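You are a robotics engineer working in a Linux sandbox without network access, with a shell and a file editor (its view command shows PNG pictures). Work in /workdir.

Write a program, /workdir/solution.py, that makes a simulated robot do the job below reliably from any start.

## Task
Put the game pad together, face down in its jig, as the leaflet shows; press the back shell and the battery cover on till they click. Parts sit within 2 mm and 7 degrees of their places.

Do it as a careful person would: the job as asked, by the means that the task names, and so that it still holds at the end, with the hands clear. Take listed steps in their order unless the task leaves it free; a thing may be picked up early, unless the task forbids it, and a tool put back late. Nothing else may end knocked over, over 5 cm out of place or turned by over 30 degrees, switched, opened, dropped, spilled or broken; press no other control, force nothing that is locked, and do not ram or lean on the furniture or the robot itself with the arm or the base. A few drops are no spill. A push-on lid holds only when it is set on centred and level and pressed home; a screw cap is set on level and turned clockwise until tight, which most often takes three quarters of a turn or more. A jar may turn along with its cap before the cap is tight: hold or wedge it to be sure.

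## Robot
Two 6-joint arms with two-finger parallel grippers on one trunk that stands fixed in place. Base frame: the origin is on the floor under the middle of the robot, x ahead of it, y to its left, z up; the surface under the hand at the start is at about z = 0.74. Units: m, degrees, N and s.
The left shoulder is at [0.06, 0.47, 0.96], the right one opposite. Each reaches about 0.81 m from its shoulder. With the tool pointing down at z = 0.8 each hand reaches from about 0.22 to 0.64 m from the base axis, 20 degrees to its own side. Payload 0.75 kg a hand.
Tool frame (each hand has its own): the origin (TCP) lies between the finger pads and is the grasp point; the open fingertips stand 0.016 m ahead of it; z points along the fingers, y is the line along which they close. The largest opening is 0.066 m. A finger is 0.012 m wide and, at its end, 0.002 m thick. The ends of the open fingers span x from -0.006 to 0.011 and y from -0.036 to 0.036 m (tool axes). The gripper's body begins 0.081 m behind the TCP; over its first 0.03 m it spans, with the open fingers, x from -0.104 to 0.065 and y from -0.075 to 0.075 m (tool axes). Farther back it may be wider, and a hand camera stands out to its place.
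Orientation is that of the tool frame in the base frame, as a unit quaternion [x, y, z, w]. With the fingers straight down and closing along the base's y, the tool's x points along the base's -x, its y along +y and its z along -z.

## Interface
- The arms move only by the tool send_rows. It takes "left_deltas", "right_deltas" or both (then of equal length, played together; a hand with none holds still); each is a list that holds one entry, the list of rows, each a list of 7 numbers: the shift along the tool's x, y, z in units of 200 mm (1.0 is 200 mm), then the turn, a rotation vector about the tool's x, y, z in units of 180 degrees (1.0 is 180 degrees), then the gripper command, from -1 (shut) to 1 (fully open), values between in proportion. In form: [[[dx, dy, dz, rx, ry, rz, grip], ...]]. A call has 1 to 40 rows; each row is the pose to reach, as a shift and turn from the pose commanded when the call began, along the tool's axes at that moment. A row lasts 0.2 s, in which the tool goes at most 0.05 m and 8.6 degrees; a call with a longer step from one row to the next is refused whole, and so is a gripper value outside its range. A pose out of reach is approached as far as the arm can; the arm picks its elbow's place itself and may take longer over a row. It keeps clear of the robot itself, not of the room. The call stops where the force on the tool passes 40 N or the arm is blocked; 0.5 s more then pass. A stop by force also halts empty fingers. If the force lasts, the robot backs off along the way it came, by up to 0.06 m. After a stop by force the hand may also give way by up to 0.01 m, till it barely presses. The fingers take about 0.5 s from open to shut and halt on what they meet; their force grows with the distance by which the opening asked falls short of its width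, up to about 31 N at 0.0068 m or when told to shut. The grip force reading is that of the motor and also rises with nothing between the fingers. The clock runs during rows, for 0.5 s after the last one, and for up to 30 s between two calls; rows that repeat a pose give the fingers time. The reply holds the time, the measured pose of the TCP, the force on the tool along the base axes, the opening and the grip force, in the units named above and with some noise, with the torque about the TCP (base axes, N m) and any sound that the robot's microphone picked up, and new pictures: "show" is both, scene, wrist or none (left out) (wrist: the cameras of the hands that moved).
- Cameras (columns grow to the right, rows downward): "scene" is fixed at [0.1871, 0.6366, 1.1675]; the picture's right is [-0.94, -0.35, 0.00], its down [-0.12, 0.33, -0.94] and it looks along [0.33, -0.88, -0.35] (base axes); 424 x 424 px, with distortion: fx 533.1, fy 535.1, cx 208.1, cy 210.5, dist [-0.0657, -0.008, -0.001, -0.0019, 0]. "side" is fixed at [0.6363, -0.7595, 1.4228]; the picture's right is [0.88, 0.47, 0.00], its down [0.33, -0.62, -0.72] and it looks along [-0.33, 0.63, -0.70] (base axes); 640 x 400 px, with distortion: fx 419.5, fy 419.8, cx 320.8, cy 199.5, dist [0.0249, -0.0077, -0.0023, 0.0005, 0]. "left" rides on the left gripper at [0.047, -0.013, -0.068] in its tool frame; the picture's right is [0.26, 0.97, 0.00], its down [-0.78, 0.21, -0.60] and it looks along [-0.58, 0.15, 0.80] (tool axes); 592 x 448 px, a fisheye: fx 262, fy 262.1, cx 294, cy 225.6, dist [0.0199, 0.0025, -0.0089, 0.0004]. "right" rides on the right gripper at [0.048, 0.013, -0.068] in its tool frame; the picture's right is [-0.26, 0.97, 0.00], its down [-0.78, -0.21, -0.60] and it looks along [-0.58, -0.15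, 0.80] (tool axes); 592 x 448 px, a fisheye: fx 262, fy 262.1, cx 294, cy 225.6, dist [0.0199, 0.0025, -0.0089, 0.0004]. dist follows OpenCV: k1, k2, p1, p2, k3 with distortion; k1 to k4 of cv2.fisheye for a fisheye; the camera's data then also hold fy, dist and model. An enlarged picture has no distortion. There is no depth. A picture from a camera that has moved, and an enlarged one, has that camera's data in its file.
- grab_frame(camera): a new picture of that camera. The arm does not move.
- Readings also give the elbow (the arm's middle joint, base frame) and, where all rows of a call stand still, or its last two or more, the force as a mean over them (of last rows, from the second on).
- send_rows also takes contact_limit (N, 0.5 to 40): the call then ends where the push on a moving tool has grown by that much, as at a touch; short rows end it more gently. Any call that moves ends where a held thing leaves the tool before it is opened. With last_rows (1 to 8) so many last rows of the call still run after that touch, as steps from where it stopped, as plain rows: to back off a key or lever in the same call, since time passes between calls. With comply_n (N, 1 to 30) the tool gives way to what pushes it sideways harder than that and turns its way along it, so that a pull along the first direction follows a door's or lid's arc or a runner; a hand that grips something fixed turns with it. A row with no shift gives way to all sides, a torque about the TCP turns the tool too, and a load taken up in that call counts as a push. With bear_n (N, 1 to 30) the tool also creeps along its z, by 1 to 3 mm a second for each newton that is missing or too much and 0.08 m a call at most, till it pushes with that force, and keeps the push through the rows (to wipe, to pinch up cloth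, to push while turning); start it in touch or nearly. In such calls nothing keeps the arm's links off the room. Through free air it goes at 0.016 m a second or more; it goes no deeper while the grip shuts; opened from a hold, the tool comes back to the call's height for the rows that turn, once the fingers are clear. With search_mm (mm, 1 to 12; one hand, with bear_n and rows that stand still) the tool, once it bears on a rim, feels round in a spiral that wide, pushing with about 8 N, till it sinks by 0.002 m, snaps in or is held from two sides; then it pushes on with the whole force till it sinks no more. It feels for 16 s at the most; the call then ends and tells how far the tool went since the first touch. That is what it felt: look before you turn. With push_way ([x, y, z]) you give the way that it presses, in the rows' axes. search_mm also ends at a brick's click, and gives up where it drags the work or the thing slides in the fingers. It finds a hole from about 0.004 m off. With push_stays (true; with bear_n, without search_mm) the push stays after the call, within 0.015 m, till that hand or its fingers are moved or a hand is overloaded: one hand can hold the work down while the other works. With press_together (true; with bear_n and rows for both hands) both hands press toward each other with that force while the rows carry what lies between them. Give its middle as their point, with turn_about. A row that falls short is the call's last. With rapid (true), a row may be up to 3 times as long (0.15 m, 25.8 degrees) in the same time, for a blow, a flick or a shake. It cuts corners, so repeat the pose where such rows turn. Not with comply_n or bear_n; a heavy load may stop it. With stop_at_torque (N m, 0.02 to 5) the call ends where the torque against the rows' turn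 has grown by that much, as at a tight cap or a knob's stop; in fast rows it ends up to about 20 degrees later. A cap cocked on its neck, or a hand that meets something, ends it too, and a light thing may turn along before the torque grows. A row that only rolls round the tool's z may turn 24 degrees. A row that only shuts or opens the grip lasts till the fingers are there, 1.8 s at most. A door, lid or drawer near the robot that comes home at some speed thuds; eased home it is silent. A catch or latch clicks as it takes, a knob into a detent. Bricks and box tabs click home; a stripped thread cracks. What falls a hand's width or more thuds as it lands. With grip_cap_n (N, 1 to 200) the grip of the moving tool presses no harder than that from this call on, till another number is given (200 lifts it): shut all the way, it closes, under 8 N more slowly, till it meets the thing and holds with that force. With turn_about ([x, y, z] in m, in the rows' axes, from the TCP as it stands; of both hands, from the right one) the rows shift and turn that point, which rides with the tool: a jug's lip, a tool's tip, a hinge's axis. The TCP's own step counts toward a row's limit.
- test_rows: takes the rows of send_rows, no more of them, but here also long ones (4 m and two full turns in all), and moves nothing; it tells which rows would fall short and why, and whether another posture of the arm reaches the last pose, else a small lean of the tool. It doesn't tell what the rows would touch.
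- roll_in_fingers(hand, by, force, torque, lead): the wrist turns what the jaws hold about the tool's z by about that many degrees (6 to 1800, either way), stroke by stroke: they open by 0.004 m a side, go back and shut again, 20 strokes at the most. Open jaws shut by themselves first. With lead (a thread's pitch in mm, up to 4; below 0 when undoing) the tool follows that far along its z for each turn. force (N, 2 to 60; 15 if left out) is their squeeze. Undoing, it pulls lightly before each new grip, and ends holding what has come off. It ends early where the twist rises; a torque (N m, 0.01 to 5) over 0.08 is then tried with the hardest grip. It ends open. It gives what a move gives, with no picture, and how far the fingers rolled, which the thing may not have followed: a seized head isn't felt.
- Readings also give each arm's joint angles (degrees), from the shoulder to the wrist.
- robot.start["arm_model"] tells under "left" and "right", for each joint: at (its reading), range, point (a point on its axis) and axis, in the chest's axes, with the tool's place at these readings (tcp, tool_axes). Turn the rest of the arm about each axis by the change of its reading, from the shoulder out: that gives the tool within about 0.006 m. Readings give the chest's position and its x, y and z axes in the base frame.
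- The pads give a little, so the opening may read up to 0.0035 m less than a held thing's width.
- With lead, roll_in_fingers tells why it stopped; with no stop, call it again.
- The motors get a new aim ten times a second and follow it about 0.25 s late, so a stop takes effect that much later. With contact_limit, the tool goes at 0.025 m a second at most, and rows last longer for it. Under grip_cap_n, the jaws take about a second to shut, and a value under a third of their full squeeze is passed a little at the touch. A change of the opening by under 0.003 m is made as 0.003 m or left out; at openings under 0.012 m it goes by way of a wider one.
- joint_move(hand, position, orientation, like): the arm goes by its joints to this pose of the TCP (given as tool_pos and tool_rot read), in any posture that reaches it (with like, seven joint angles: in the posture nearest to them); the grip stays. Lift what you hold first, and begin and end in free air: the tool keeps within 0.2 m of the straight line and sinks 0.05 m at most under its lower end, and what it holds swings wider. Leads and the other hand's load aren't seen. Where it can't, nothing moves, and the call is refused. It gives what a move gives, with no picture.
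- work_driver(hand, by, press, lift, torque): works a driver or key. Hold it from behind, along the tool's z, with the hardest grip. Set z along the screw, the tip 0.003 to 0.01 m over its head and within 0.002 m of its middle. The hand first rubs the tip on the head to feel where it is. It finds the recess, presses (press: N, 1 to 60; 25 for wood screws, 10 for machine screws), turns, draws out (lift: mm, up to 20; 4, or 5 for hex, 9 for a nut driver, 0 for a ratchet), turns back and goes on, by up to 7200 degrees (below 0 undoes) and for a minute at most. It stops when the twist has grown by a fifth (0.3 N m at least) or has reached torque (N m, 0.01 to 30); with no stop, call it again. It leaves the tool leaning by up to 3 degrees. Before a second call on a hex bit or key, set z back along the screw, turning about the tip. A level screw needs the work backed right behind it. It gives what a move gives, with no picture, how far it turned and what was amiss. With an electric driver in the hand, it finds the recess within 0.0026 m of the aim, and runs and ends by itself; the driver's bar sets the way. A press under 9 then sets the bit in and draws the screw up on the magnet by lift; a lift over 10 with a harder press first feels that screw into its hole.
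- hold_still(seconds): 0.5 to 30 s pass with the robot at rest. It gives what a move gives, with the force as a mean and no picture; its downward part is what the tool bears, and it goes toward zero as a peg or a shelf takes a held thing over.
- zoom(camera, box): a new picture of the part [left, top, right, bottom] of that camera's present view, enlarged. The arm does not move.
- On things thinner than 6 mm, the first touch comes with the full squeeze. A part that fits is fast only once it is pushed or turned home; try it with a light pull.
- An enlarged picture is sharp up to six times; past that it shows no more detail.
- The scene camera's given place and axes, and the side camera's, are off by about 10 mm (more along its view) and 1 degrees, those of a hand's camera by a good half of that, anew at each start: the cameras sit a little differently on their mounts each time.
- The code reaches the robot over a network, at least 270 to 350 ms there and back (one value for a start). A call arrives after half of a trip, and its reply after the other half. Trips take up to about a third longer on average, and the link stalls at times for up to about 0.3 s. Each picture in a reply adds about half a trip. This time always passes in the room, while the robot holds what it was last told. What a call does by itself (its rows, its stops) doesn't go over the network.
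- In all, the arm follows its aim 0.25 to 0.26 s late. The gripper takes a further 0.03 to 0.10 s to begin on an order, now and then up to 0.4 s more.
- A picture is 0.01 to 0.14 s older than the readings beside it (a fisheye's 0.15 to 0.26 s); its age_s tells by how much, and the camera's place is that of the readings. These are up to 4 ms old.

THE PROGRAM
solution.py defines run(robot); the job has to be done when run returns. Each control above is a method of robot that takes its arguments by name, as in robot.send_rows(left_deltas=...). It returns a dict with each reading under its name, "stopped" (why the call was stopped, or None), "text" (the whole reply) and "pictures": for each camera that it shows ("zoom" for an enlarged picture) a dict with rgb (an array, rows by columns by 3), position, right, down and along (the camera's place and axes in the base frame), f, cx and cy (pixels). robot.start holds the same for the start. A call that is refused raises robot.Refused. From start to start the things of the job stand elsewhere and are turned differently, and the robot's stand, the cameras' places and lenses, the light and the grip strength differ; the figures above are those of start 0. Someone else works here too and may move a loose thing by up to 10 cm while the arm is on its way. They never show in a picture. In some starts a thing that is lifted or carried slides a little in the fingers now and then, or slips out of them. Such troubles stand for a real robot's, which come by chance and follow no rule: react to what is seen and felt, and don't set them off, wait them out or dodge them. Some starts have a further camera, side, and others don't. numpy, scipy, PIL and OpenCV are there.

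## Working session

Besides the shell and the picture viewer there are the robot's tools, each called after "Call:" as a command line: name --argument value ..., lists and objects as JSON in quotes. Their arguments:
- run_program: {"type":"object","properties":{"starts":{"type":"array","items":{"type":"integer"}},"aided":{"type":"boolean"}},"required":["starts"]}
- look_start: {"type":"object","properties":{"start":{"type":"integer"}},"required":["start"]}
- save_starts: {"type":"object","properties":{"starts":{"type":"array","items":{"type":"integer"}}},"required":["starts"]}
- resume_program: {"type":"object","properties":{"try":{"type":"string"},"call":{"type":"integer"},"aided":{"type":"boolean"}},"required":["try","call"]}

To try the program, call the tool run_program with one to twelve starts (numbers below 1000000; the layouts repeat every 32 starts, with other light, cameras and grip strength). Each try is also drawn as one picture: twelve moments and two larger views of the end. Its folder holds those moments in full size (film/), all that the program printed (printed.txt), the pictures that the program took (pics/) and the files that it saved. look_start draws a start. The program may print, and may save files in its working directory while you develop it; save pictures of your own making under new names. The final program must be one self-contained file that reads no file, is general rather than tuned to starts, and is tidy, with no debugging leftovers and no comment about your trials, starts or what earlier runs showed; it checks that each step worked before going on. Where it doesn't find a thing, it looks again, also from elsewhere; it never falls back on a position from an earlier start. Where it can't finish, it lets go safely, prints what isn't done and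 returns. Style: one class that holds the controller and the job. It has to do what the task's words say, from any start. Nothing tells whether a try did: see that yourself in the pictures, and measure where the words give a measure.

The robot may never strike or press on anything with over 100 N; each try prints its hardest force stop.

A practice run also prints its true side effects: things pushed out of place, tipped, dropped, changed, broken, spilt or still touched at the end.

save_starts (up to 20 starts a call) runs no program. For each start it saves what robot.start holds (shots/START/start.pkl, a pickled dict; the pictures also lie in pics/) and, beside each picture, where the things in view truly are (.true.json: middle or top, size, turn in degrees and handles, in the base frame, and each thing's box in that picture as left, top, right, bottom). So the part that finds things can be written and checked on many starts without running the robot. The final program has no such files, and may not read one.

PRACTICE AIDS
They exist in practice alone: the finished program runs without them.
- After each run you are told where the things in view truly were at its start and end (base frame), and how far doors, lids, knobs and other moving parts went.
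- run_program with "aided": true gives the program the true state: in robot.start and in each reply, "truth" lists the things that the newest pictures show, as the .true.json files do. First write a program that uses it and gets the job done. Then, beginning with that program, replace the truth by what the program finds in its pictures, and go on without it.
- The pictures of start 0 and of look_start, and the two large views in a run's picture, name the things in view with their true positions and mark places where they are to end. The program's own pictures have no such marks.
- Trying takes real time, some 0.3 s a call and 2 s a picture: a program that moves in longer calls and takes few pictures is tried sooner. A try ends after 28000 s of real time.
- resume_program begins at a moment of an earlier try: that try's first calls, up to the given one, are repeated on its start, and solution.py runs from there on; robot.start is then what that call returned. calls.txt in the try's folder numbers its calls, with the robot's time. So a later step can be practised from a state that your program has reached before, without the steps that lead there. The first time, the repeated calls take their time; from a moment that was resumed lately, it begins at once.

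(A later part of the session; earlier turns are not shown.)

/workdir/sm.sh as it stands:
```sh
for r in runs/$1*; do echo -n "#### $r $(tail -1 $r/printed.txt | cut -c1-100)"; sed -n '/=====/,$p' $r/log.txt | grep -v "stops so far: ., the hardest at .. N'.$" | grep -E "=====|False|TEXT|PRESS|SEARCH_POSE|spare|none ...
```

Call:
run_program --starts '[603,606,629,620,608,611,613,615,617,622,625,627]'

```text
start 603: the program ran to its end; ended at 954 s after 377 calls; force stops 0; side effects: none; picture: runs/080_start603/film.png
truly, at the start (base frame, m): orange pad button middle [0.619, 0.107, 0.746], turned 65.0 degrees; cream pad button middle [0.446, 0.021, 0.746], turned -4.0 degrees; cream pad button middle [0.369, -0.144, 0.746], turned -55.0 degrees; orange pad button middle [0.605, -0.115, 0.746], turned 97.0 degrees; direction key middle [0.426, -0.063, 0.746], turned 175.0 degrees; start key strip middle [0.355, 0.126, 0.745], turned 67.0 degrees; contact rubber middle [0.464, 0.276, 0.756], turned -113.0 degrees; contact rubber middle [0.434, 0.206, 0.756], turned -113.0 degrees; pad circuit board middle [0.505, 0.217, 0.758], turned -113.0 degrees; battery pack middle [0.458, -0.156, 0.744], turned 41.0 degrees; back shell middle [0.577, -0.219, 0.749], turned -75.0 degrees; battery cover middle [0.622, -0.045, 0.746], turned 153.0 degrees; front shell middle [0.525, 0.0, 0.759], turned -90.0 degrees; polish bottle middle [0.35, -0.382, 0.776], turned -95.0 degrees; alcohol bottle middle [0.425, -0.382, 0.783], turned -80.0 degrees; ribbed rest middle [0.478, 0.229, 0.747], turned -113.0 degrees
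truly, at the end (base frame, m): orange pad button middle [0.525, -0.029, 0.753], turned 66.0 degrees; cream pad button middle [0.525, -0.053, 0.753], turned 13.0 degrees; cream pad button middle [0.537, -0.042, 0.753], turned -80.0 degrees; orange pad button middle [0.513, -0.042, 0.753], turned 148.0 degrees; direction key middle [0.525, 0.042, 0.753], turned 180.0 degrees; start key strip middle [0.519, 0.0, 0.753], turned 90.0 degrees; contact rubber middle [0.525, 0.042, 0.761], turned 0.0 degrees; contact rubber middle [0.525, -0.042, 0.761], turned -90.0 degrees; pad circuit board middle [0.525, 0.0, 0.766], turned -90.0 degrees; battery pack middle [0.458, -0.156, 0.744], turned 41.0 degrees; back shell middle [0.61, -0.174, 0.749], turned -78.0 degrees; battery cover middle [0.622, -0.045, 0.746], turned 153.0 degrees; front shell middle [0.525, 0.0, 0.759], turned -90.0 degrees; contact spray can middle [0.585, -0.38, 0.792], turned -105.0 degrees; swab tube middle [0.505, -0.381, 0.783], turned -85.0 degrees; leaflet middle [0.774, -0.002, 0.873], turned -91.0 degrees
FAILED the back shell cannot be brought into its place 953.1

start 606: the program ran to its end; ended at 913 s after 398 calls; force stops 0; side effects: none; picture: runs/080_start606/film.png
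truly, at the start (base frame, m): orange pad button middle [0.539, -0.005, 0.746], turned -174.0 degrees; cream pad button middle [0.565, 0.089, 0.746], turned 163.0 degrees; cream pad button middle [0.413, -0.018, 0.746], turned 121.0 degrees; orange pad button middle [0.283, -0.191, 0.746], turned -140.0 degrees; direction key middle [0.358, 0.272, 0.746], turned -11.0 degrees; start key strip middle [0.366, 0.322, 0.745], turned -31.0 degrees; contact rubber middle [0.473, 0.315, 0.756], turned -88.0 degrees; contact rubber middle [0.475, 0.239, 0.756], turned -88.0 degrees; pad circuit board middle [0.535, 0.279, 0.758], turned -88.0 degrees; battery pack middle [0.448, -0.142, 0.744], turned 1.0 degrees; back shell middle [0.334, 0.106, 0.749], turned -2.0 degrees; battery cover middle [0.356, 0.022, 0.746], turned 30.0 degrees; alcohol bottle middle [0.375, -0.282, 0.783], turned -80.0 degrees; front shell middle [0.475, 0.1, 0.759], turned -90.0 degrees; polish bottle middle [0.3, -0.282, 0.776], turned -95.0 degrees; swab tube middle [0.455, -0.281, 0.783], turned -85.0 degrees
truly, at the end (base frame, m): orange pad button middle [0.463, 0.058, 0.753], turned 123.0 degrees; cream pad button middle [0.475, 0.046, 0.753], turned 104.0 degrees; cream pad button middle [0.487, 0.058, 0.753], turned 137.0 degrees; orange pad button middle [0.475, 0.07, 0.753], turned -129.0 degrees; direction key middle [0.475, 0.142, 0.753], turned -90.0 degrees; start key strip middle [0.469, 0.1, 0.753], turned -91.0 degrees; contact rubber middle [0.475, 0.142, 0.761], turned -180.0 degrees; contact rubber middle [0.476, 0.058, 0.761], turned -90.0 degrees; pad circuit board middle [0.475, 0.1, 0.766], turned -90.0 degrees; battery pack middle [0.475, 0.1, 0.778], turned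 90.0 degrees; back shell middle [0.475, 0.1, 0.768], turned -90.0 degrees; battery cover middle [0.475, 0.1, 0.779], turned 90.0 degrees; polish bottle middle [0.3, -0.282, 0.776], turned -95.0 degrees; alcohol bottle middle [0.375, -0.282, 0.783], turned -80.0 degrees; swab tube middle [0.455, -0.281, 0.783], turned -85.0 degrees; contact spray can middle [0.535, -0.28, 0.792], turned -105.0 degrees
done 898.8

start 629: the program ran to its end; ended at 867 s after 378 calls; force stops 0; side effects: none; picture: runs/080_start629/film.png
truly, at the start (base frame, m): orange pad button middle [0.323, -0.335, 0.746], turned -100.0 degrees; cream pad button middle [0.318, -0.132, 0.746], turned -75.0 degrees; cream pad button middle [0.589, -0.068, 0.746], turned 164.0 degrees; orange pad button middle [0.304, -0.089, 0.746], turned 93.0 degrees; direction key middle [0.369, 0.072, 0.746], turned 91.0 degrees; start key strip middle [0.379, -0.091, 0.745], turned -78.0 degrees; contact rubber middle [0.505, 0.099, 0.756], turned -94.0 degrees; contact rubber middle [0.499, 0.023, 0.756], turned -94.0 degrees; pad circuit board middle [0.563, 0.056, 0.758], turned -94.0 degrees; battery pack middle [0.39, -0.293, 0.744], turned -137.0 degrees; back shell middle [0.438, -0.407, 0.749], turned -165.0 degrees; battery cover middle [0.307, -0.014, 0.746], turned -97.0 degrees; swab tube middle [0.455, -0.531, 0.783], turned -85.0 degrees; alcohol bottle middle [0.375, -0.532, 0.783], turned -80.0 degrees; front shell middle [0.475, -0.15, 0.759], turned -90.0 degrees; contact spray can middle [0.535, -0.53, 0.792], turned -105.0 degrees
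truly, at the end (base frame, m): orange pad button middle [0.463, -0.192, 0.753], turned -102.0 degrees; cream pad button middle [0.487, -0.192, 0.753], turned 173.0 degrees; cream pad button middle [0.475, -0.204, 0.753], turned 88.0 degrees; orange pad button middle [0.475, -0.18, 0.753], turned 47.0 degrees; direction key middle [0.475, -0.108, 0.753], turned 89.0 degrees; start key strip middle [0.469, -0.15, 0.753], turned -90.0 degrees; contact rubber middle [0.475, -0.108, 0.761], turned -180.0 degrees; contact rubber middle [0.475, -0.192, 0.761], turned -90.0 degrees; pad circuit board middle [0.475, -0.15, 0.766], turned -90.0 degrees; battery pack middle [0.475, -0.15, 0.778], turned -90.0 degrees; back shell middle [0.475, -0.15, 0.768], turned -90.0 degrees; battery cover middle [0.475, -0.15, 0.779], turned -90.0 degrees; yellow lead middle [0.372, 0.331, 0.743]; yellow plug middle [0.484, 0.297, 0.746], turned -90.0 degrees; yellow plug middle [0.49, 0.363, 0.746], turned -90.0 degrees; polish bottle middle [0.3, -0.532, 0.776], turned -95.0 degrees
done 851.9

start 620: the program ran to its end; ended at 884 s after 381 calls; force stops 0; side effects: none; picture: runs/080_start620/film.png
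truly, at the start (base frame, m): orange pad button middle [0.405, -0.068, 0.746], turned 121.0 degrees; cream pad button middle [0.37, -0.052, 0.746], turned -11.0 degrees; cream pad button middle [0.33, -0.337, 0.746], turned -109.0 degrees; orange pad button middle [0.594, -0.033, 0.746], turned -127.0 degrees; direction key middle [0.332, -0.124, 0.746], turned 66.0 degrees; start key strip middle [0.556, -0.095, 0.745], turned -60.0 degrees; contact rubber middle [0.394, 0.187, 0.756], turned -122.0 degrees; contact rubber middle [0.354, 0.122, 0.756], turned -122.0 degrees; pad circuit board middle [0.426, 0.122, 0.758], turned -122.0 degrees; battery pack middle [0.372, -0.272, 0.744], turned -11.0 degrees; back shell middle [0.53, -0.337, 0.749], turned -54.0 degrees; battery cover middle [0.3, -0.254, 0.746], turned 63.0 degrees; ribbed rest middle [0.4, 0.138, 0.747], turned -122.0 degrees; front shell middle [0.475, -0.1, 0.759], turned -90.0 degrees; yellow lead middle [0.372, 0.381, 0.743]; yellow plug middle [0.484, 0.347, 0.746], turned -90.0 degrees
truly, at the end (base frame, m): orange pad button middle [0.475, -0.13, 0.753], turned 89.0 degrees; cream pad button middle [0.475, -0.154, 0.753], turned 1.0 degrees; cream pad button middle [0.487, -0.142, 0.753], turned -92.0 degrees; orange pad button middle [0.463, -0.142, 0.753], turned -80.0 degrees; direction key middle [0.475, -0.058, 0.753], turned 90.0 degrees; start key strip middle [0.469, -0.1, 0.753], turned -90.0 degrees; contact rubber middle [0.475, -0.058, 0.761], turned 179.0 degrees; contact rubber middle [0.475, -0.142, 0.761], turned -90.0 degrees; pad circuit board middle [0.475, -0.1, 0.766], turned -90.0 degrees; battery pack middle [0.475, -0.1, 0.778], turned -90.0 degrees; back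 shell middle [0.475, -0.1, 0.768], turned 90.0 degrees; battery cover middle [0.475, -0.1, 0.779], turned 90.0 degrees; yellow lead middle [0.372, 0.381, 0.743]; polish bottle middle [0.3, -0.482, 0.776], turned -95.0 degrees; alcohol bottle middle [0.375, -0.482, 0.783], turned -80.0 degrees; swab tube middle [0.455, -0.481, 0.783], turned -85.0 degrees
done 869.7

start 608: the program ran to its end; ended at 775 s after 356 calls; force stops 0; side effects: none; picture: runs/080_start608/film.png
truly, at the start (base frame, m): orange pad button middle [0.443, -0.268, 0.746], turned 130.0 degrees; cream pad button middle [0.396, -0.19, 0.746], turned 77.0 degrees; cream pad button middle [0.342, -0.079, 0.746], turned -178.0 degrees; orange pad button middle [0.392, -0.101, 0.746], turned 5.0 degrees; direction key middle [0.445, -0.337, 0.746], turned -120.0 degrees; start key strip middle [0.298, 0.009, 0.745], turned 23.0 degrees; contact rubber middle [0.492, 0.122, 0.756], turned -117.0 degrees; contact rubber middle [0.457, 0.054, 0.756], turned -117.0 degrees; pad circuit board middle [0.529, 0.06, 0.758], turned -117.0 degrees; battery pack middle [0.362, -0.416, 0.744], turned 24.0 degrees; back shell middle [0.558, -0.349, 0.749], turned 78.0 degrees; battery cover middle [0.345, -0.277, 0.746], turned -60.0 degrees; ribbed rest middle [0.502, 0.074, 0.747], turned -117.0 degrees; front shell middle [0.475, -0.15, 0.759], turned -90.0 degrees; alcohol bottle middle [0.375, -0.532, 0.783], turned -80.0 degrees; swab tube middle [0.455, -0.531, 0.783], turned -85.0 degrees
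truly, at the end (base frame, m): cream pad button middle [0.475, -0.204, 0.753], turned 90.0 degrees; cream pad button middle [0.487, -0.192, 0.753], turned 76.0 degrees; orange pad button middle [0.475, -0.18, 0.753], turned -25.0 degrees; direction key middle [0.475, -0.108, 0.753], turned -89.0 degrees; start key strip middle [0.469, -0.15, 0.753], turned -90.0 degrees; contact rubber middle [0.475, -0.192, 0.761], turned -90.0 degrees; contact rubber middle [0.475, -0.108, 0.761], turned 180.0 degrees; pad circuit board middle [0.475, -0.15, 0.766], turned -90.0 degrees; battery pack middle [0.475, -0.15, 0.778], turned 90.0 degrees; back shell middle [0.475, -0.15, 0.768], turned 90.0 degrees; battery cover middle [0.475, -0.15, 0.779], turned -90.0 degrees; yellow lead middle [0.372, 0.331, 0.743]; yellow plug middle [0.484, 0.297, 0.746], turned -90.0 degrees; polish bottle middle [0.3, -0.532, 0.776], turned -95.0 degrees; yellow plug middle [0.49, 0.363, 0.746], turned -90.0 degrees; alcohol bottle middle [0.375, -0.532, 0.783], turned -80.0 degrees
done 761.1

start 611: the program ran to its end; ended at 1043 s after 441 calls; force stops 0; side effects: none; picture: runs/080_start611/film.png
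truly, at the start (base frame, m): orange pad button middle [0.588, 0.037, 0.746], turned 149.0 degrees; cream pad button middle [0.671, -0.364, 0.746], turned -62.0 degrees; cream pad button middle [0.351, -0.114, 0.746], turned -8.0 degrees; orange pad button middle [0.422, -0.236, 0.746], turned -84.0 degrees; direction key middle [0.403, 0.134, 0.746], turned 104.0 degrees; start key strip middle [0.602, -0.138, 0.745], turned -158.0 degrees; contact rubber middle [0.501, 0.185, 0.756], turned -78.0 degrees; contact rubber middle [0.518, 0.111, 0.756], turned -78.0 degrees; pad circuit board middle [0.569, 0.161, 0.758], turned -78.0 degrees; battery pack middle [0.403, -0.3, 0.744], turned 35.0 degrees; back shell middle [0.537, -0.281, 0.749], turned 4.0 degrees; battery cover middle [0.412, 0.056, 0.746], turned 126.0 degrees; ribbed rest middle [0.54, 0.155, 0.747], turned -78.0 degrees; front shell middle [0.525, -0.1, 0.759], turned -90.0 degrees; polish bottle middle [0.35, -0.482, 0.776], turned -95.0 degrees; alcohol bottle middle [0.425, -0.482, 0.783], turned -80.0 degrees
truly, at the end (base frame, m): orange pad button middle [0.513, -0.142, 0.753], turned 165.0 degrees; cream pad button middle [0.525, -0.154, 0.753], turned 14.0 degrees; cream pad button middle [0.537, -0.142, 0.753], turned -1.0 degrees; orange pad button middle [0.525, -0.13, 0.753], turned -80.0 degrees; direction key middle [0.525, -0.058, 0.753], turned 89.0 degrees; start key strip middle [0.519, -0.1, 0.753], turned -89.0 degrees; contact rubber middle [0.525, -0.058, 0.761], turned 0.0 degrees; contact rubber middle [0.525, -0.142, 0.761], turned -90.0 degrees; pad circuit board middle [0.525, -0.1, 0.766], turned -90.0 degrees; battery pack middle [0.525, -0.1, 0.778], turned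 90.0 degrees; back shell middle [0.525, -0.1, 0.768], turned 90.0 degrees; battery cover middle [0.525, -0.1, 0.779], turned 90.0 degrees; polish bottle middle [0.35, -0.482, 0.776], turned -95.0 degrees; yellow lead middle [0.422, 0.381, 0.743]; alcohol bottle middle [0.425, -0.482, 0.783], turned -80.0 degrees; swab tube middle [0.505, -0.481, 0.783], turned -85.0 degrees
done 1029.1

start 613: the program ran to its end; ended at 992 s after 436 calls; force stops 0; side effects: none; picture: runs/080_start613/film.png
truly, at the start (base frame, m): orange pad button middle [0.436, 0.048, 0.746], turned -137.0 degrees; cream pad button middle [0.292, -0.162, 0.746], turned -65.0 degrees; cream pad button middle [0.424, -0.38, 0.746], turned 78.0 degrees; orange pad button middle [0.533, -0.123, 0.746], turned -171.0 degrees; direction key middle [0.359, -0.156, 0.746], turned -31.0 degrees; start key strip middle [0.596, -0.129, 0.745], turned -70.0 degrees; contact rubber middle [0.509, 0.171, 0.756], turned -91.0 degrees; contact rubber middle [0.508, 0.095, 0.756], turned -91.0 degrees; pad circuit board middle [0.569, 0.133, 0.758], turned -91.0 degrees; battery pack middle [0.352, -0.002, 0.744], turned 8.0 degrees; back shell middle [0.574, -0.334, 0.749], turned 106.0 degrees; battery cover middle [0.476, -0.279, 0.746], turned -4.0 degrees; ribbed rest middle [0.539, 0.133, 0.747], turned -91.0 degrees; front shell middle [0.475, -0.1, 0.759], turned -90.0 degrees; yellow lead middle [0.372, 0.381, 0.743]; yellow plug middle [0.484, 0.347, 0.746], turned -90.0 degrees
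truly, at the end (base frame, m): orange pad button middle [0.475, -0.13, 0.753], turned -179.0 degrees; cream pad button middle [0.487, -0.142, 0.753], turned -141.0 degrees; cream pad button middle [0.475, -0.154, 0.753], turned 170.0 degrees; orange pad button middle [0.463, -0.142, 0.753], turned -168.0 degrees; direction key middle [0.475, -0.058, 0.753], turned 0.0 degrees; start key strip middle [0.469, -0.1, 0.753], turned -90.0 degrees; contact rubber middle [0.475, -0.142, 0.761], turned -90.0 degrees; contact rubber middle [0.475, -0.058, 0.761], turned 180.0 degrees; pad circuit board middle [0.475, -0.1, 0.766], turned -90.0 degrees; battery pack middle [0.475, -0.1, 0.778], turned -90.0 degrees; back shell middle [0.475, -0.1, 0.768], turned -90.0 degrees; battery cover middle [0.475, -0.1, 0.779], turned 90.0 degrees; yellow lead middle [0.372, 0.381, 0.743]; polish bottle middle [0.3, -0.482, 0.776], turned -95.0 degrees; alcohol bottle middle [0.375, -0.482, 0.783], turned -80.0 degrees; yellow plug middle [0.484, 0.347, 0.746], turned -90.0 degrees
done 977.3

start 615: the program ran to its end; ended at 3065 s after 1486 calls; force stops 0; side effects: pad front was pushed out of place; picture: runs/080_start615/film.png
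truly, at the start (base frame, m): orange pad button middle [0.505, 0.112, 0.746], turned 178.0 degrees; cream pad button middle [0.333, -0.236, 0.746], turned 41.0 degrees; cream pad button middle [0.391, -0.04, 0.746], turned -168.0 degrees; orange pad button middle [0.603, -0.141, 0.746], turned -92.0 degrees; direction key middle [0.398, 0.035, 0.746], turned -11.0 degrees; start key strip middle [0.334, -0.078, 0.745], turned 116.0 degrees; contact rubber middle [0.371, 0.192, 0.756], turned -92.0 degrees; contact rubber middle [0.368, 0.116, 0.756], turned -92.0 degrees; pad circuit board middle [0.43, 0.152, 0.758], turned -92.0 degrees; battery pack middle [0.57, -0.021, 0.744], turned 65.0 degrees; back shell middle [0.403, -0.306, 0.749], turned -13.0 degrees; battery cover middle [0.527, -0.188, 0.746], turned 88.0 degrees; ribbed rest middle [0.4, 0.153, 0.747], turned -92.0 degrees; front shell middle [0.475, -0.05, 0.759], turned -90.0 degrees; yellow lead middle [0.372, 0.431, 0.743]; yellow plug middle [0.484, 0.397, 0.746], turned -90.0 degrees
truly, at the end (base frame, m): orange pad button middle [0.405, -0.076, 0.746], turned 137.0 degrees; cream pad button middle [0.417, -0.088, 0.746], turned 107.0 degrees; cream pad button middle [0.405, -0.1, 0.746], turned -136.0 degrees; orange pad button middle [0.393, -0.088, 0.746], turned -68.0 degrees; direction key middle [0.405, -0.004, 0.746], turned 0.0 degrees; start key strip middle [0.399, -0.046, 0.745], turned 90.0 degrees; contact rubber middle [0.404, -0.004, 0.753], turned -180.0 degrees; contact rubber middle [0.405, -0.088, 0.753], turned -90.0 degrees; pad circuit board middle [0.405, -0.046, 0.759], turned -90.0 degrees; battery pack middle [0.405, -0.046, 0.769], turned 90.0 degrees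; back shell middle [0.405, -0.046, 0.76], turned 90.0 degrees; battery cover middle [0.405, -0.046, 0.77], turned 90.0 degrees; alcohol bottle middle [0.375, -0.432, 0.783], turned -80.0 degrees; swab tube middle [0.455, -0.431, 0.783], turned -85.0 degrees; polish bottle middle [0.3, -0.432, 0.776], turned -95.0 degrees; yellow lead middle [0.372, 0.431, 0.743]
FAILED no cover is to be found 3064.2

start 617: the program ran to its end; ended at 938 s after 412 calls; force stops 0; side effects: none; picture: runs/080_start617/film.png
truly, at the start (base frame, m): orange pad button middle [0.342, 0.035, 0.746], turned 94.0 degrees; cream pad button middle [0.401, -0.093, 0.746], turned -21.0 degrees; cream pad button middle [0.325, -0.032, 0.746], turned 127.0 degrees; orange pad button middle [0.351, -0.222, 0.746], turned -109.0 degrees; direction key middle [0.393, -0.176, 0.746], turned 76.0 degrees; start key strip middle [0.37, -0.04, 0.745], turned 47.0 degrees; contact rubber middle [0.502, 0.17, 0.756], turned -86.0 degrees; contact rubber middle [0.507, 0.094, 0.756], turned -86.0 degrees; pad circuit board middle [0.565, 0.136, 0.758], turned -86.0 degrees; battery pack middle [0.378, 0.196, 0.744], turned -38.0 degrees; back shell middle [0.545, -0.264, 0.749], turned 53.0 degrees; battery cover middle [0.578, -0.02, 0.746], turned -140.0 degrees; front shell middle [0.475, -0.05, 0.759], turned -90.0 degrees; ribbed rest middle [0.535, 0.134, 0.747], turned -86.0 degrees; yellow plug middle [0.484, 0.397, 0.746], turned -90.0 degrees; yellow lead middle [0.372, 0.431, 0.743]
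truly, at the end (base frame, m): orange pad button middle [0.475, -0.08, 0.753], turned 49.0 degrees; cream pad button middle [0.475, -0.104, 0.753], turned 8.0 degrees; cream pad button middle [0.487, -0.092, 0.753], turned 157.0 degrees; orange pad button middle [0.463, -0.092, 0.753], turned -93.0 degrees; direction key middle [0.475, -0.008, 0.753], turned 0.0 degrees; start key strip middle [0.469, -0.05, 0.753], turned -90.0 degrees; contact rubber middle [0.475, -0.092, 0.761], turned -90.0 degrees; contact rubber middle [0.475, -0.008, 0.761], turned -180.0 degrees; pad circuit board middle [0.475, -0.05, 0.766], turned -90.0 degrees; battery pack middle [0.475, -0.049, 0.778], turned -90.0 degrees; back shell middle [0.475, -0.05, 0.768], turned 90.0 degrees; battery cover middle [0.475, -0.05, 0.779], turned -90.0 degrees; polish bottle middle [0.3, -0.432, 0.776], turned -95.0 degrees; alcohol bottle middle [0.375, -0.432, 0.783], turned -80.0 degrees; yellow lead middle [0.372, 0.431, 0.743]; swab tube middle [0.455, -0.431, 0.783], turned -85.0 degrees
done 924.1

start 622: the program ran to its end; ended at 991 s after 432 calls; force stops 0; side effects: none; picture: runs/080_start622/film.png
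truly, at the start (base frame, m): orange pad button middle [0.398, -0.016, 0.746], turned -64.0 degrees; cream pad button middle [0.372, -0.096, 0.746], turned 138.0 degrees; cream pad button middle [0.386, 0.017, 0.746], turned 94.0 degrees; orange pad button middle [0.297, -0.124, 0.746], turned -133.0 degrees; direction key middle [0.505, 0.387, 0.746], turned 116.0 degrees; start key strip middle [0.299, 0.084, 0.745], turned -178.0 degrees; contact rubber middle [0.489, 0.296, 0.756], turned -90.0 degrees; contact rubber middle [0.489, 0.22, 0.756], turned -90.0 degrees; pad circuit board middle [0.55, 0.258, 0.758], turned -90.0 degrees; battery pack middle [0.391, 0.204, 0.744], turned 69.0 degrees; back shell middle [0.529, -0.127, 0.749], turned 29.0 degrees; battery cover middle [0.392, -0.169, 0.746], turned -88.0 degrees; ribbed rest middle [0.52, 0.258, 0.747], turned -90.0 degrees; front shell middle [0.475, 0.05, 0.759], turned -90.0 degrees; polish bottle middle [0.3, -0.332, 0.776], turned -95.0 degrees; alcohol bottle middle [0.375, -0.332, 0.783], turned -80.0 degrees
truly, at the end (base frame, m): orange pad button middle [0.463, 0.008, 0.753], turned -33.0 degrees; cream pad button middle [0.487, 0.008, 0.753], turned 135.0 degrees; cream pad button middle [0.475, -0.004, 0.753], turned 124.0 degrees; orange pad button middle [0.475, 0.02, 0.753], turned -59.0 degrees; direction key middle [0.475, 0.092, 0.753], turned 0.0 degrees; start key strip middle [0.469, 0.051, 0.753], turned -90.0 degrees; contact rubber middle [0.475, 0.093, 0.761], turned -180.0 degrees; contact rubber middle [0.475, 0.009, 0.761], turned -90.0 degrees; pad circuit board middle [0.475, 0.05, 0.766], turned -90.0 degrees; battery pack middle [0.476, 0.051, 0.778], turned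 90.0 degrees; back shell middle [0.475, 0.05, 0.768], turned 90.0 degrees; battery cover middle [0.475, 0.05, 0.779], turned -90.0 degrees; polish bottle middle [0.3, -0.332, 0.776], turned -95.0 degrees; alcohol bottle middle [0.375, -0.332, 0.783], turned -80.0 degrees; swab tube middle [0.455, -0.331, 0.783], turned -85.0 degrees; contact spray can middle [0.535, -0.33, 0.792], turned -105.0 degrees
done 977.0

start 625: the program ran to its end; ended at 916 s after 391 calls; force stops 0; side effects: none; picture: runs/080_start625/film.png
truly, at the start (base frame, m): orange pad button middle [0.394, -0.102, 0.746], turned 15.0 degrees; cream pad button middle [0.32, -0.33, 0.746], turned 176.0 degrees; cream pad button middle [0.305, 0.008, 0.746], turned 162.0 degrees; orange pad button middle [0.445, -0.2, 0.746], turned -72.0 degrees; direction key middle [0.452, 0.312, 0.746], turned 111.0 degrees; start key strip middle [0.383, 0.179, 0.745], turned 40.0 degrees; contact rubber middle [0.51, 0.166, 0.756], turned -98.0 degrees; contact rubber middle [0.5, 0.09, 0.756], turned -98.0 degrees; pad circuit board middle [0.566, 0.12, 0.758], turned -98.0 degrees; battery pack middle [0.442, -0.329, 0.744], turned -38.0 degrees; back shell middle [0.54, -0.26, 0.749], turned -85.0 degrees; battery cover middle [0.336, -0.196, 0.746], turned 178.0 degrees; alcohol bottle middle [0.375, -0.432, 0.783], turned -80.0 degrees; polish bottle middle [0.3, -0.432, 0.776], turned -95.0 degrees; swab tube middle [0.455, -0.431, 0.783], turned -85.0 degrees; contact spray can middle [0.535, -0.43, 0.792], turned -105.0 degrees
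truly, at the end (base frame, m): orange pad button middle [0.475, -0.08, 0.753], turned -12.0 degrees; cream pad button middle [0.487, -0.092, 0.753], turned -48.0 degrees; cream pad button middle [0.475, -0.104, 0.753], turned 178.0 degrees; orange pad button middle [0.463, -0.092, 0.753], turned -26.0 degrees; direction key middle [0.475, -0.008, 0.753], turned 0.0 degrees; start key strip middle [0.469, -0.05, 0.753], turned -91.0 degrees; contact rubber middle [0.475, -0.092, 0.761], turned -90.0 degrees; contact rubber middle [0.475, -0.008, 0.761], turned 180.0 degrees; pad circuit board middle [0.475, -0.05, 0.766], turned -90.0 degrees; battery pack middle [0.475, -0.05, 0.778], turned 90.0 degrees; back shell middle [0.475, -0.05, 0.768], turned -90.0 degrees; battery cover middle [0.475, -0.05, 0.779], turned -90.0 degrees; polish bottle middle [0.3, -0.432, 0.776], turned -95.0 degrees; alcohol bottle middle [0.375, -0.432, 0.783], turned -80.0 degrees; yellow lead middle [0.372, 0.431, 0.743]; swab tube middle [0.455, -0.431, 0.783], turned -85.0 degrees
done 901.5

start 627: the program ran to its end; ended at 965 s after 398 calls; force stops 0; side effects: none; picture: runs/080_start627/film.png
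truly, at the start (base frame, m): orange pad button middle [0.559, 0.118, 0.746], turned 163.0 degrees; cream pad button middle [0.399, 0.009, 0.746], turned -118.0 degrees; cream pad button middle [0.511, -0.199, 0.746], turned -47.0 degrees; orange pad button middle [0.433, -0.126, 0.746], turned 105.0 degrees; direction key middle [0.344, 0.036, 0.746], turned -16.0 degrees; start key strip middle [0.356, 0.259, 0.745], turned 177.0 degrees; contact rubber middle [0.426, 0.311, 0.756], turned -83.0 degrees; contact rubber middle [0.436, 0.235, 0.756], turned -83.0 degrees; pad circuit board middle [0.491, 0.281, 0.758], turned -83.0 degrees; battery pack middle [0.31, -0.217, 0.744], turned -51.0 degrees; back shell middle [0.578, -0.116, 0.749], turned 95.0 degrees; battery cover middle [0.329, 0.136, 0.746], turned 64.0 degrees; front shell middle [0.475, 0.05, 0.759], turned -90.0 degrees; ribbed rest middle [0.462, 0.277, 0.747], turned -83.0 degrees; polish bottle middle [0.3, -0.332, 0.776], turned -95.0 degrees; alcohol bottle middle [0.375, -0.332, 0.783], turned -80.0 degrees
truly, at the end (base frame, m): orange pad button middle [0.463, 0.008, 0.753], turned 116.0 degrees; cream pad button middle [0.487, 0.008, 0.753], turned -92.0 degrees; cream pad button middle [0.475, -0.004, 0.753], turned 16.0 degrees; orange pad button middle [0.475, 0.02, 0.753], turned 74.0 degrees; direction key middle [0.475, 0.092, 0.753], turned -90.0 degrees; start key strip middle [0.469, 0.05, 0.753], turned -90.0 degrees; contact rubber middle [0.475, 0.092, 0.761], turned 180.0 degrees; contact rubber middle [0.475, 0.008, 0.761], turned -90.0 degrees; pad circuit board middle [0.475, 0.05, 0.766], turned -90.0 degrees; battery pack middle [0.475, 0.05, 0.778], turned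 -90.0 degrees; back shell middle [0.475, 0.05, 0.768], turned 90.0 degrees; battery cover middle [0.475, 0.05, 0.779], turned 90.0 degrees; polish bottle middle [0.3, -0.332, 0.776], turned -95.0 degrees; alcohol bottle middle [0.375, -0.332, 0.783], turned -80.0 degrees; swab tube middle [0.455, -0.331, 0.783], turned -85.0 degrees; ribbed rest middle [0.462, 0.277, 0.747], turned -83.0 degrees
done 951.6
```

```bash
cd /workdir && sh sm.sh 080 | cut -c1-900; grep -c REVIEW runs/080*/log.txt | tr '\n' ' '
```

```text
#### runs/080_start603 FAILED the back shell cannot be brought into its place 953.1 |dire p. |star pss. |oran p. |oran < 328.3 SEARCH_POSE True [605.2 -111.7 740.7 y-140.1 t0.6] 0.99 167>ps. |crea < 399.9 SEARCH_POSE True [369.2 -142.0 741.4 y-3.3 t0.3] 0.97 160>p.pt. |crea < 455.2 SEARCH_POSE True [444.8 22.4 741.4 y45.7 t0.5] 0.93 141>ps. |rubb p. |rubb Rpp. |boar p. |back < 708.6 SEARCH_POSE True [577.4 -216.6 740.1 y105.8 t0.2] 0.95 734> < 713.0 SEARCH_POSE False [579.9 -216.3 741.3 y-77.8 t0.7] 0.43 -119> < 713.0 PICK_UP False> < 717.6 SEARCH_POSE False [579.2 -216.1 741.3 y-75.2 t0.5] 0.39 -175> < 717.6 EXAMINE False [577.4 -216.5 740.0 y-74.2 t0.2]> < 725.2 PLAN none back shell [614.5 -169.4 741.0 y-76.6 t0.0]> < 729.6 SEARCH_POSE True [616.2 -169.1 739.7 y103.5 t0.1] 0.89 646> < 729.6 PLAN none back shell [616.2 -169.1 739.8 y-76.5 t0.1]> < 750.1 BEAR 4 [17.7, 7.0, 6.0] None [ 62
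#### runs/080_start606 done 898.8  |dire p. |star ps. |oran R < 276.4 SEARCH_POSE False [297.0 -188.8 745.9 y107.4 t80.6] 0.6 33> < 276.4 EXAMINE False [291.4 -190.3 740.2 y78.7 t0.0]>ps. |oran < 376.1 SEARCH_POSE True [542.4 -1.9 740.9 y-132.8 t0.8] 0.99 163>ps. |crea < 435.8 SEARCH_POSE True [416.7 -15.3 741.1 y134.9 t0.3] 0.96 141>ps. |crea < 495.0 SEARCH_POSE True [568.4 92.6 740.5 y-0.6 t0.4] 0.97 150>p. |rubb p. |rubb p. |boar ps. |back p.*P. |batt Rps. |cove ps.*P. |end 
#### runs/080_start608 done 761.1  |dire p. |star p. |oran p. |oran ps. |crea < 329.3 SEARCH_POSE True [342.3 -79.4 740.2 y179.9 t0.7] 0.96 140>p. |crea < 384.6 SEARCH_POSE True [396.1 -189.8 740.8 y134.4 t0.6] 0.92 129>ps. |rubb p. |rubb Rpp. |boar Rps. |back p.*P. |batt ps. |cove ps.*P. |end 
#### runs/080_start611 done 1029.1  |dire R < 210.4 SEARCH_POSE True [351.0 39.4 739.6 y15.1 t0.2] 0.95 260>ps. |star < 271.6 SEARCH_POSE True [603.1 -135.1 740.8 y-157.4 t1.2] 0.94 187>pps. |oran ps. |oran Rp. |crea ps.pt. |crea p. |rubb Rpp. |rubb Rppp. |boar Rpp. |back p.*P. |batt p. |cove ps.*P. |end 
#### runs/080_start613 done 977.3  |dire ps. |star p. |oran ps. |oran ps. |crea < 357.8 SEARCH_POSE True [294.9 -160.5 741.8 y136.6 t0.5] 0.96 145> < 366.6 SEARCH_POSE False [294.6 -160.9 753.8 y-127.9 t179.5] 0.66 63> < 366.6 PICK_UP False> < 374.4 SEARCH_POSE False [299.2 -164.1 745.9 y46.3 t79.1] 0.64 50> < 374.4 EXAMINE False [294.9 -160.5 741.8 y45.9 t0.3]>ps.pt. |crea ps. |rubb ps. |rubb Rpppps. |boar Rppps. |back p.*P. |batt ps. |cove psss.*P. |end 
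#### runs/080_start615 FAILED no cover is to be found 3064.2 |dire < 157.8 SEARCH_POSE True [401.5 32.0 740.5 y-12.5 t0.1] 0.95 251>ps. |star ps. |oran pps. |oran p. |crea < 379.5 SEARCH_POSE True [332.8 -239.1 740.3 y-134.2 t0.6] 0.96 142>ps. |crea ps. |rubb p. |rubb ps. |boar Rp. |back p.*P. |batt < 727.9 SEARCH_POSE True [572.6 -28.5 740.7 y63.9 t0.4] 0.99 172>ps. |cove pssspssssss <1000.7 INSERT False>psssss.*P <1164.4 SEATING False> <1173.4 SEARCH_POSE True [479.8 -53.9 780.1 y-91.3 t8.2] 0.87 218>ps.P.P.P.P.P.P <1341.9 SEARCH_POSE True [478.4 -51.4 779.0 y89.0 t9.8] 0.87 220>ps.P.P.P.P.P.Pps.P.P.P.P.P.P <1645.1 SEARCH_POSE False [477.7 -54.2 793.1 y-90.9 t177.5] 0.78 241>psssssss.P.P.P.P.P.P <1949.7 SEARCH_POSE True [478.1 -53.3 777.2 y-91.2 t9.6] 0.87 201>psss.P.P.P.P.P.P <2146.2 SEARCH_POSE True [478.1 -53.4 777.6 y88.8 t10.0] 0.85 197>pss.P.P.P.P.P.P <2331.7 SEARCH_POSE True [47
#### runs/080_start617 done 924.1  |dire < 158.9 SEARCH_POSE True [400.0 -173.6 740.2 y-103.4 t0.1] 0.95 245>p. |star ps. |oran p. |oran ps. |crea < 369.2 SEARCH_POSE True [329.8 -29.4 741.3 y-90.1 t0.6] 0.94 135>ps. |crea p. |rubb ps. |rubb Rpp. |boar pss. |back ps.*P. |batt Rps. |cove ps.*P. |end 
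#### runs/080_start620 done 869.7  |dire < 165.2 SEARCH_POSE True [333.4 -123.1 741.2 y154.0 t1.2] 0.89 214>ps. |star ps. |oran ps. |oran < 316.6 SEARCH_POSE True [594.5 -34.0 741.9 y86.6 t1.0] 0.97 157>p. |crea < 367.9 SEARCH_POSE True [330.7 -336.6 741.7 y-4.4 t0.6] 0.95 138>ps. |crea < 427.6 SEARCH_POSE True [372.0 -51.7 741.4 y-47.4 t0.6] 0.94 135>ps. |rubb Rpp. |rubb p. |boar Rp. |back p.*P. |batt ps. |cove ps.*P. |end 
#### runs/080_start622 done 977.0  |dire pss. |star p. |oran ps. |oran < 348.6 SEARCH_POSE True [403.0 -16.9 740.9 y-47.0 t0.6] 0.95 157>ps. |crea < 412.3 SEARCH_POSE True [377.4 -95.8 741.1 y-134.0 t0.5] 0.92 142>ps.pt.pt. |crea < 500.3 SEARCH_POSE True [391.0 15.1 741.0 y-134.5 t0.9] 0.92 146>ps. |rubb p. |rubb p. |boar ps. |back p.*P. |batt psppps. |cove Rps.*P. |end 
#### runs/080_start625 done 901.5  |dire < 166.2 SEARCH_POSE True [457.3 304.9 740.2 y109.9 t0.3] 0.95 249>p. |star Rp. |oran ps. |oran ps. |crea ps. |crea ps. |rubb p. |rubb Rpp. |boar Rps. |back p.*P. |batt p. |cove ps.*P. |end 
#### runs/080_start627 done 951.6  |dire < 164.1 SEARCH_POSE True [354.0 39.0 738.6 y-15.3 t0.1] 0.96 252>p. |star ps. |oran p. |oran ps. |crea < 383.6 SEARCH_POSE True [408.8 12.5 739.1 y89.4 t0.7] 0.92 137>p.pt.pt. |crea ps. |rubb p. |rubb p. |boar ps. |back < 680.6 SEARCH_POSE False [585.7 -107.8 729.8 y-29.7 t43.2] 0.72 321> < 680.6 EXAMINE False [563.8 -94.3 739.0 y65.4 t0.0]> < 720.9 SEARCH_POSE True [588.2 -113.3 740.0 y-84.9 t0.4] 0.94 712>p.*P. |batt Rps. |cove ps.*P. |end 
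#### runs/080_start629 done 851.9  |dire p. |star p. |oran p. |oran < 283.6 SEARCH_POSE True [314.9 -338.5 740.2 y-46.7 t0.4] 0.96 140>ps. |crea ps.pt. |crea p. |rubb Rpps. |rubb p. |boar Rppp. |back p.*P. |batt p. |cove ps.*P. |end 
runs/080_start603/log.txt:9 runs/080_start606/log.txt:12 runs/080_start608/log.txt:12 runs/080_start611/log.txt:12 runs/080_start613/log.txt:12 runs/080_start615/log.txt:11 runs/080_start617/log.txt:12 runs/080_start620/log.txt:12 runs/080_start622/log.txt:12 runs/080_start625/log.txt:12 runs/080_start627/log.txt:12 runs/080_start629/log.txt:12 
```

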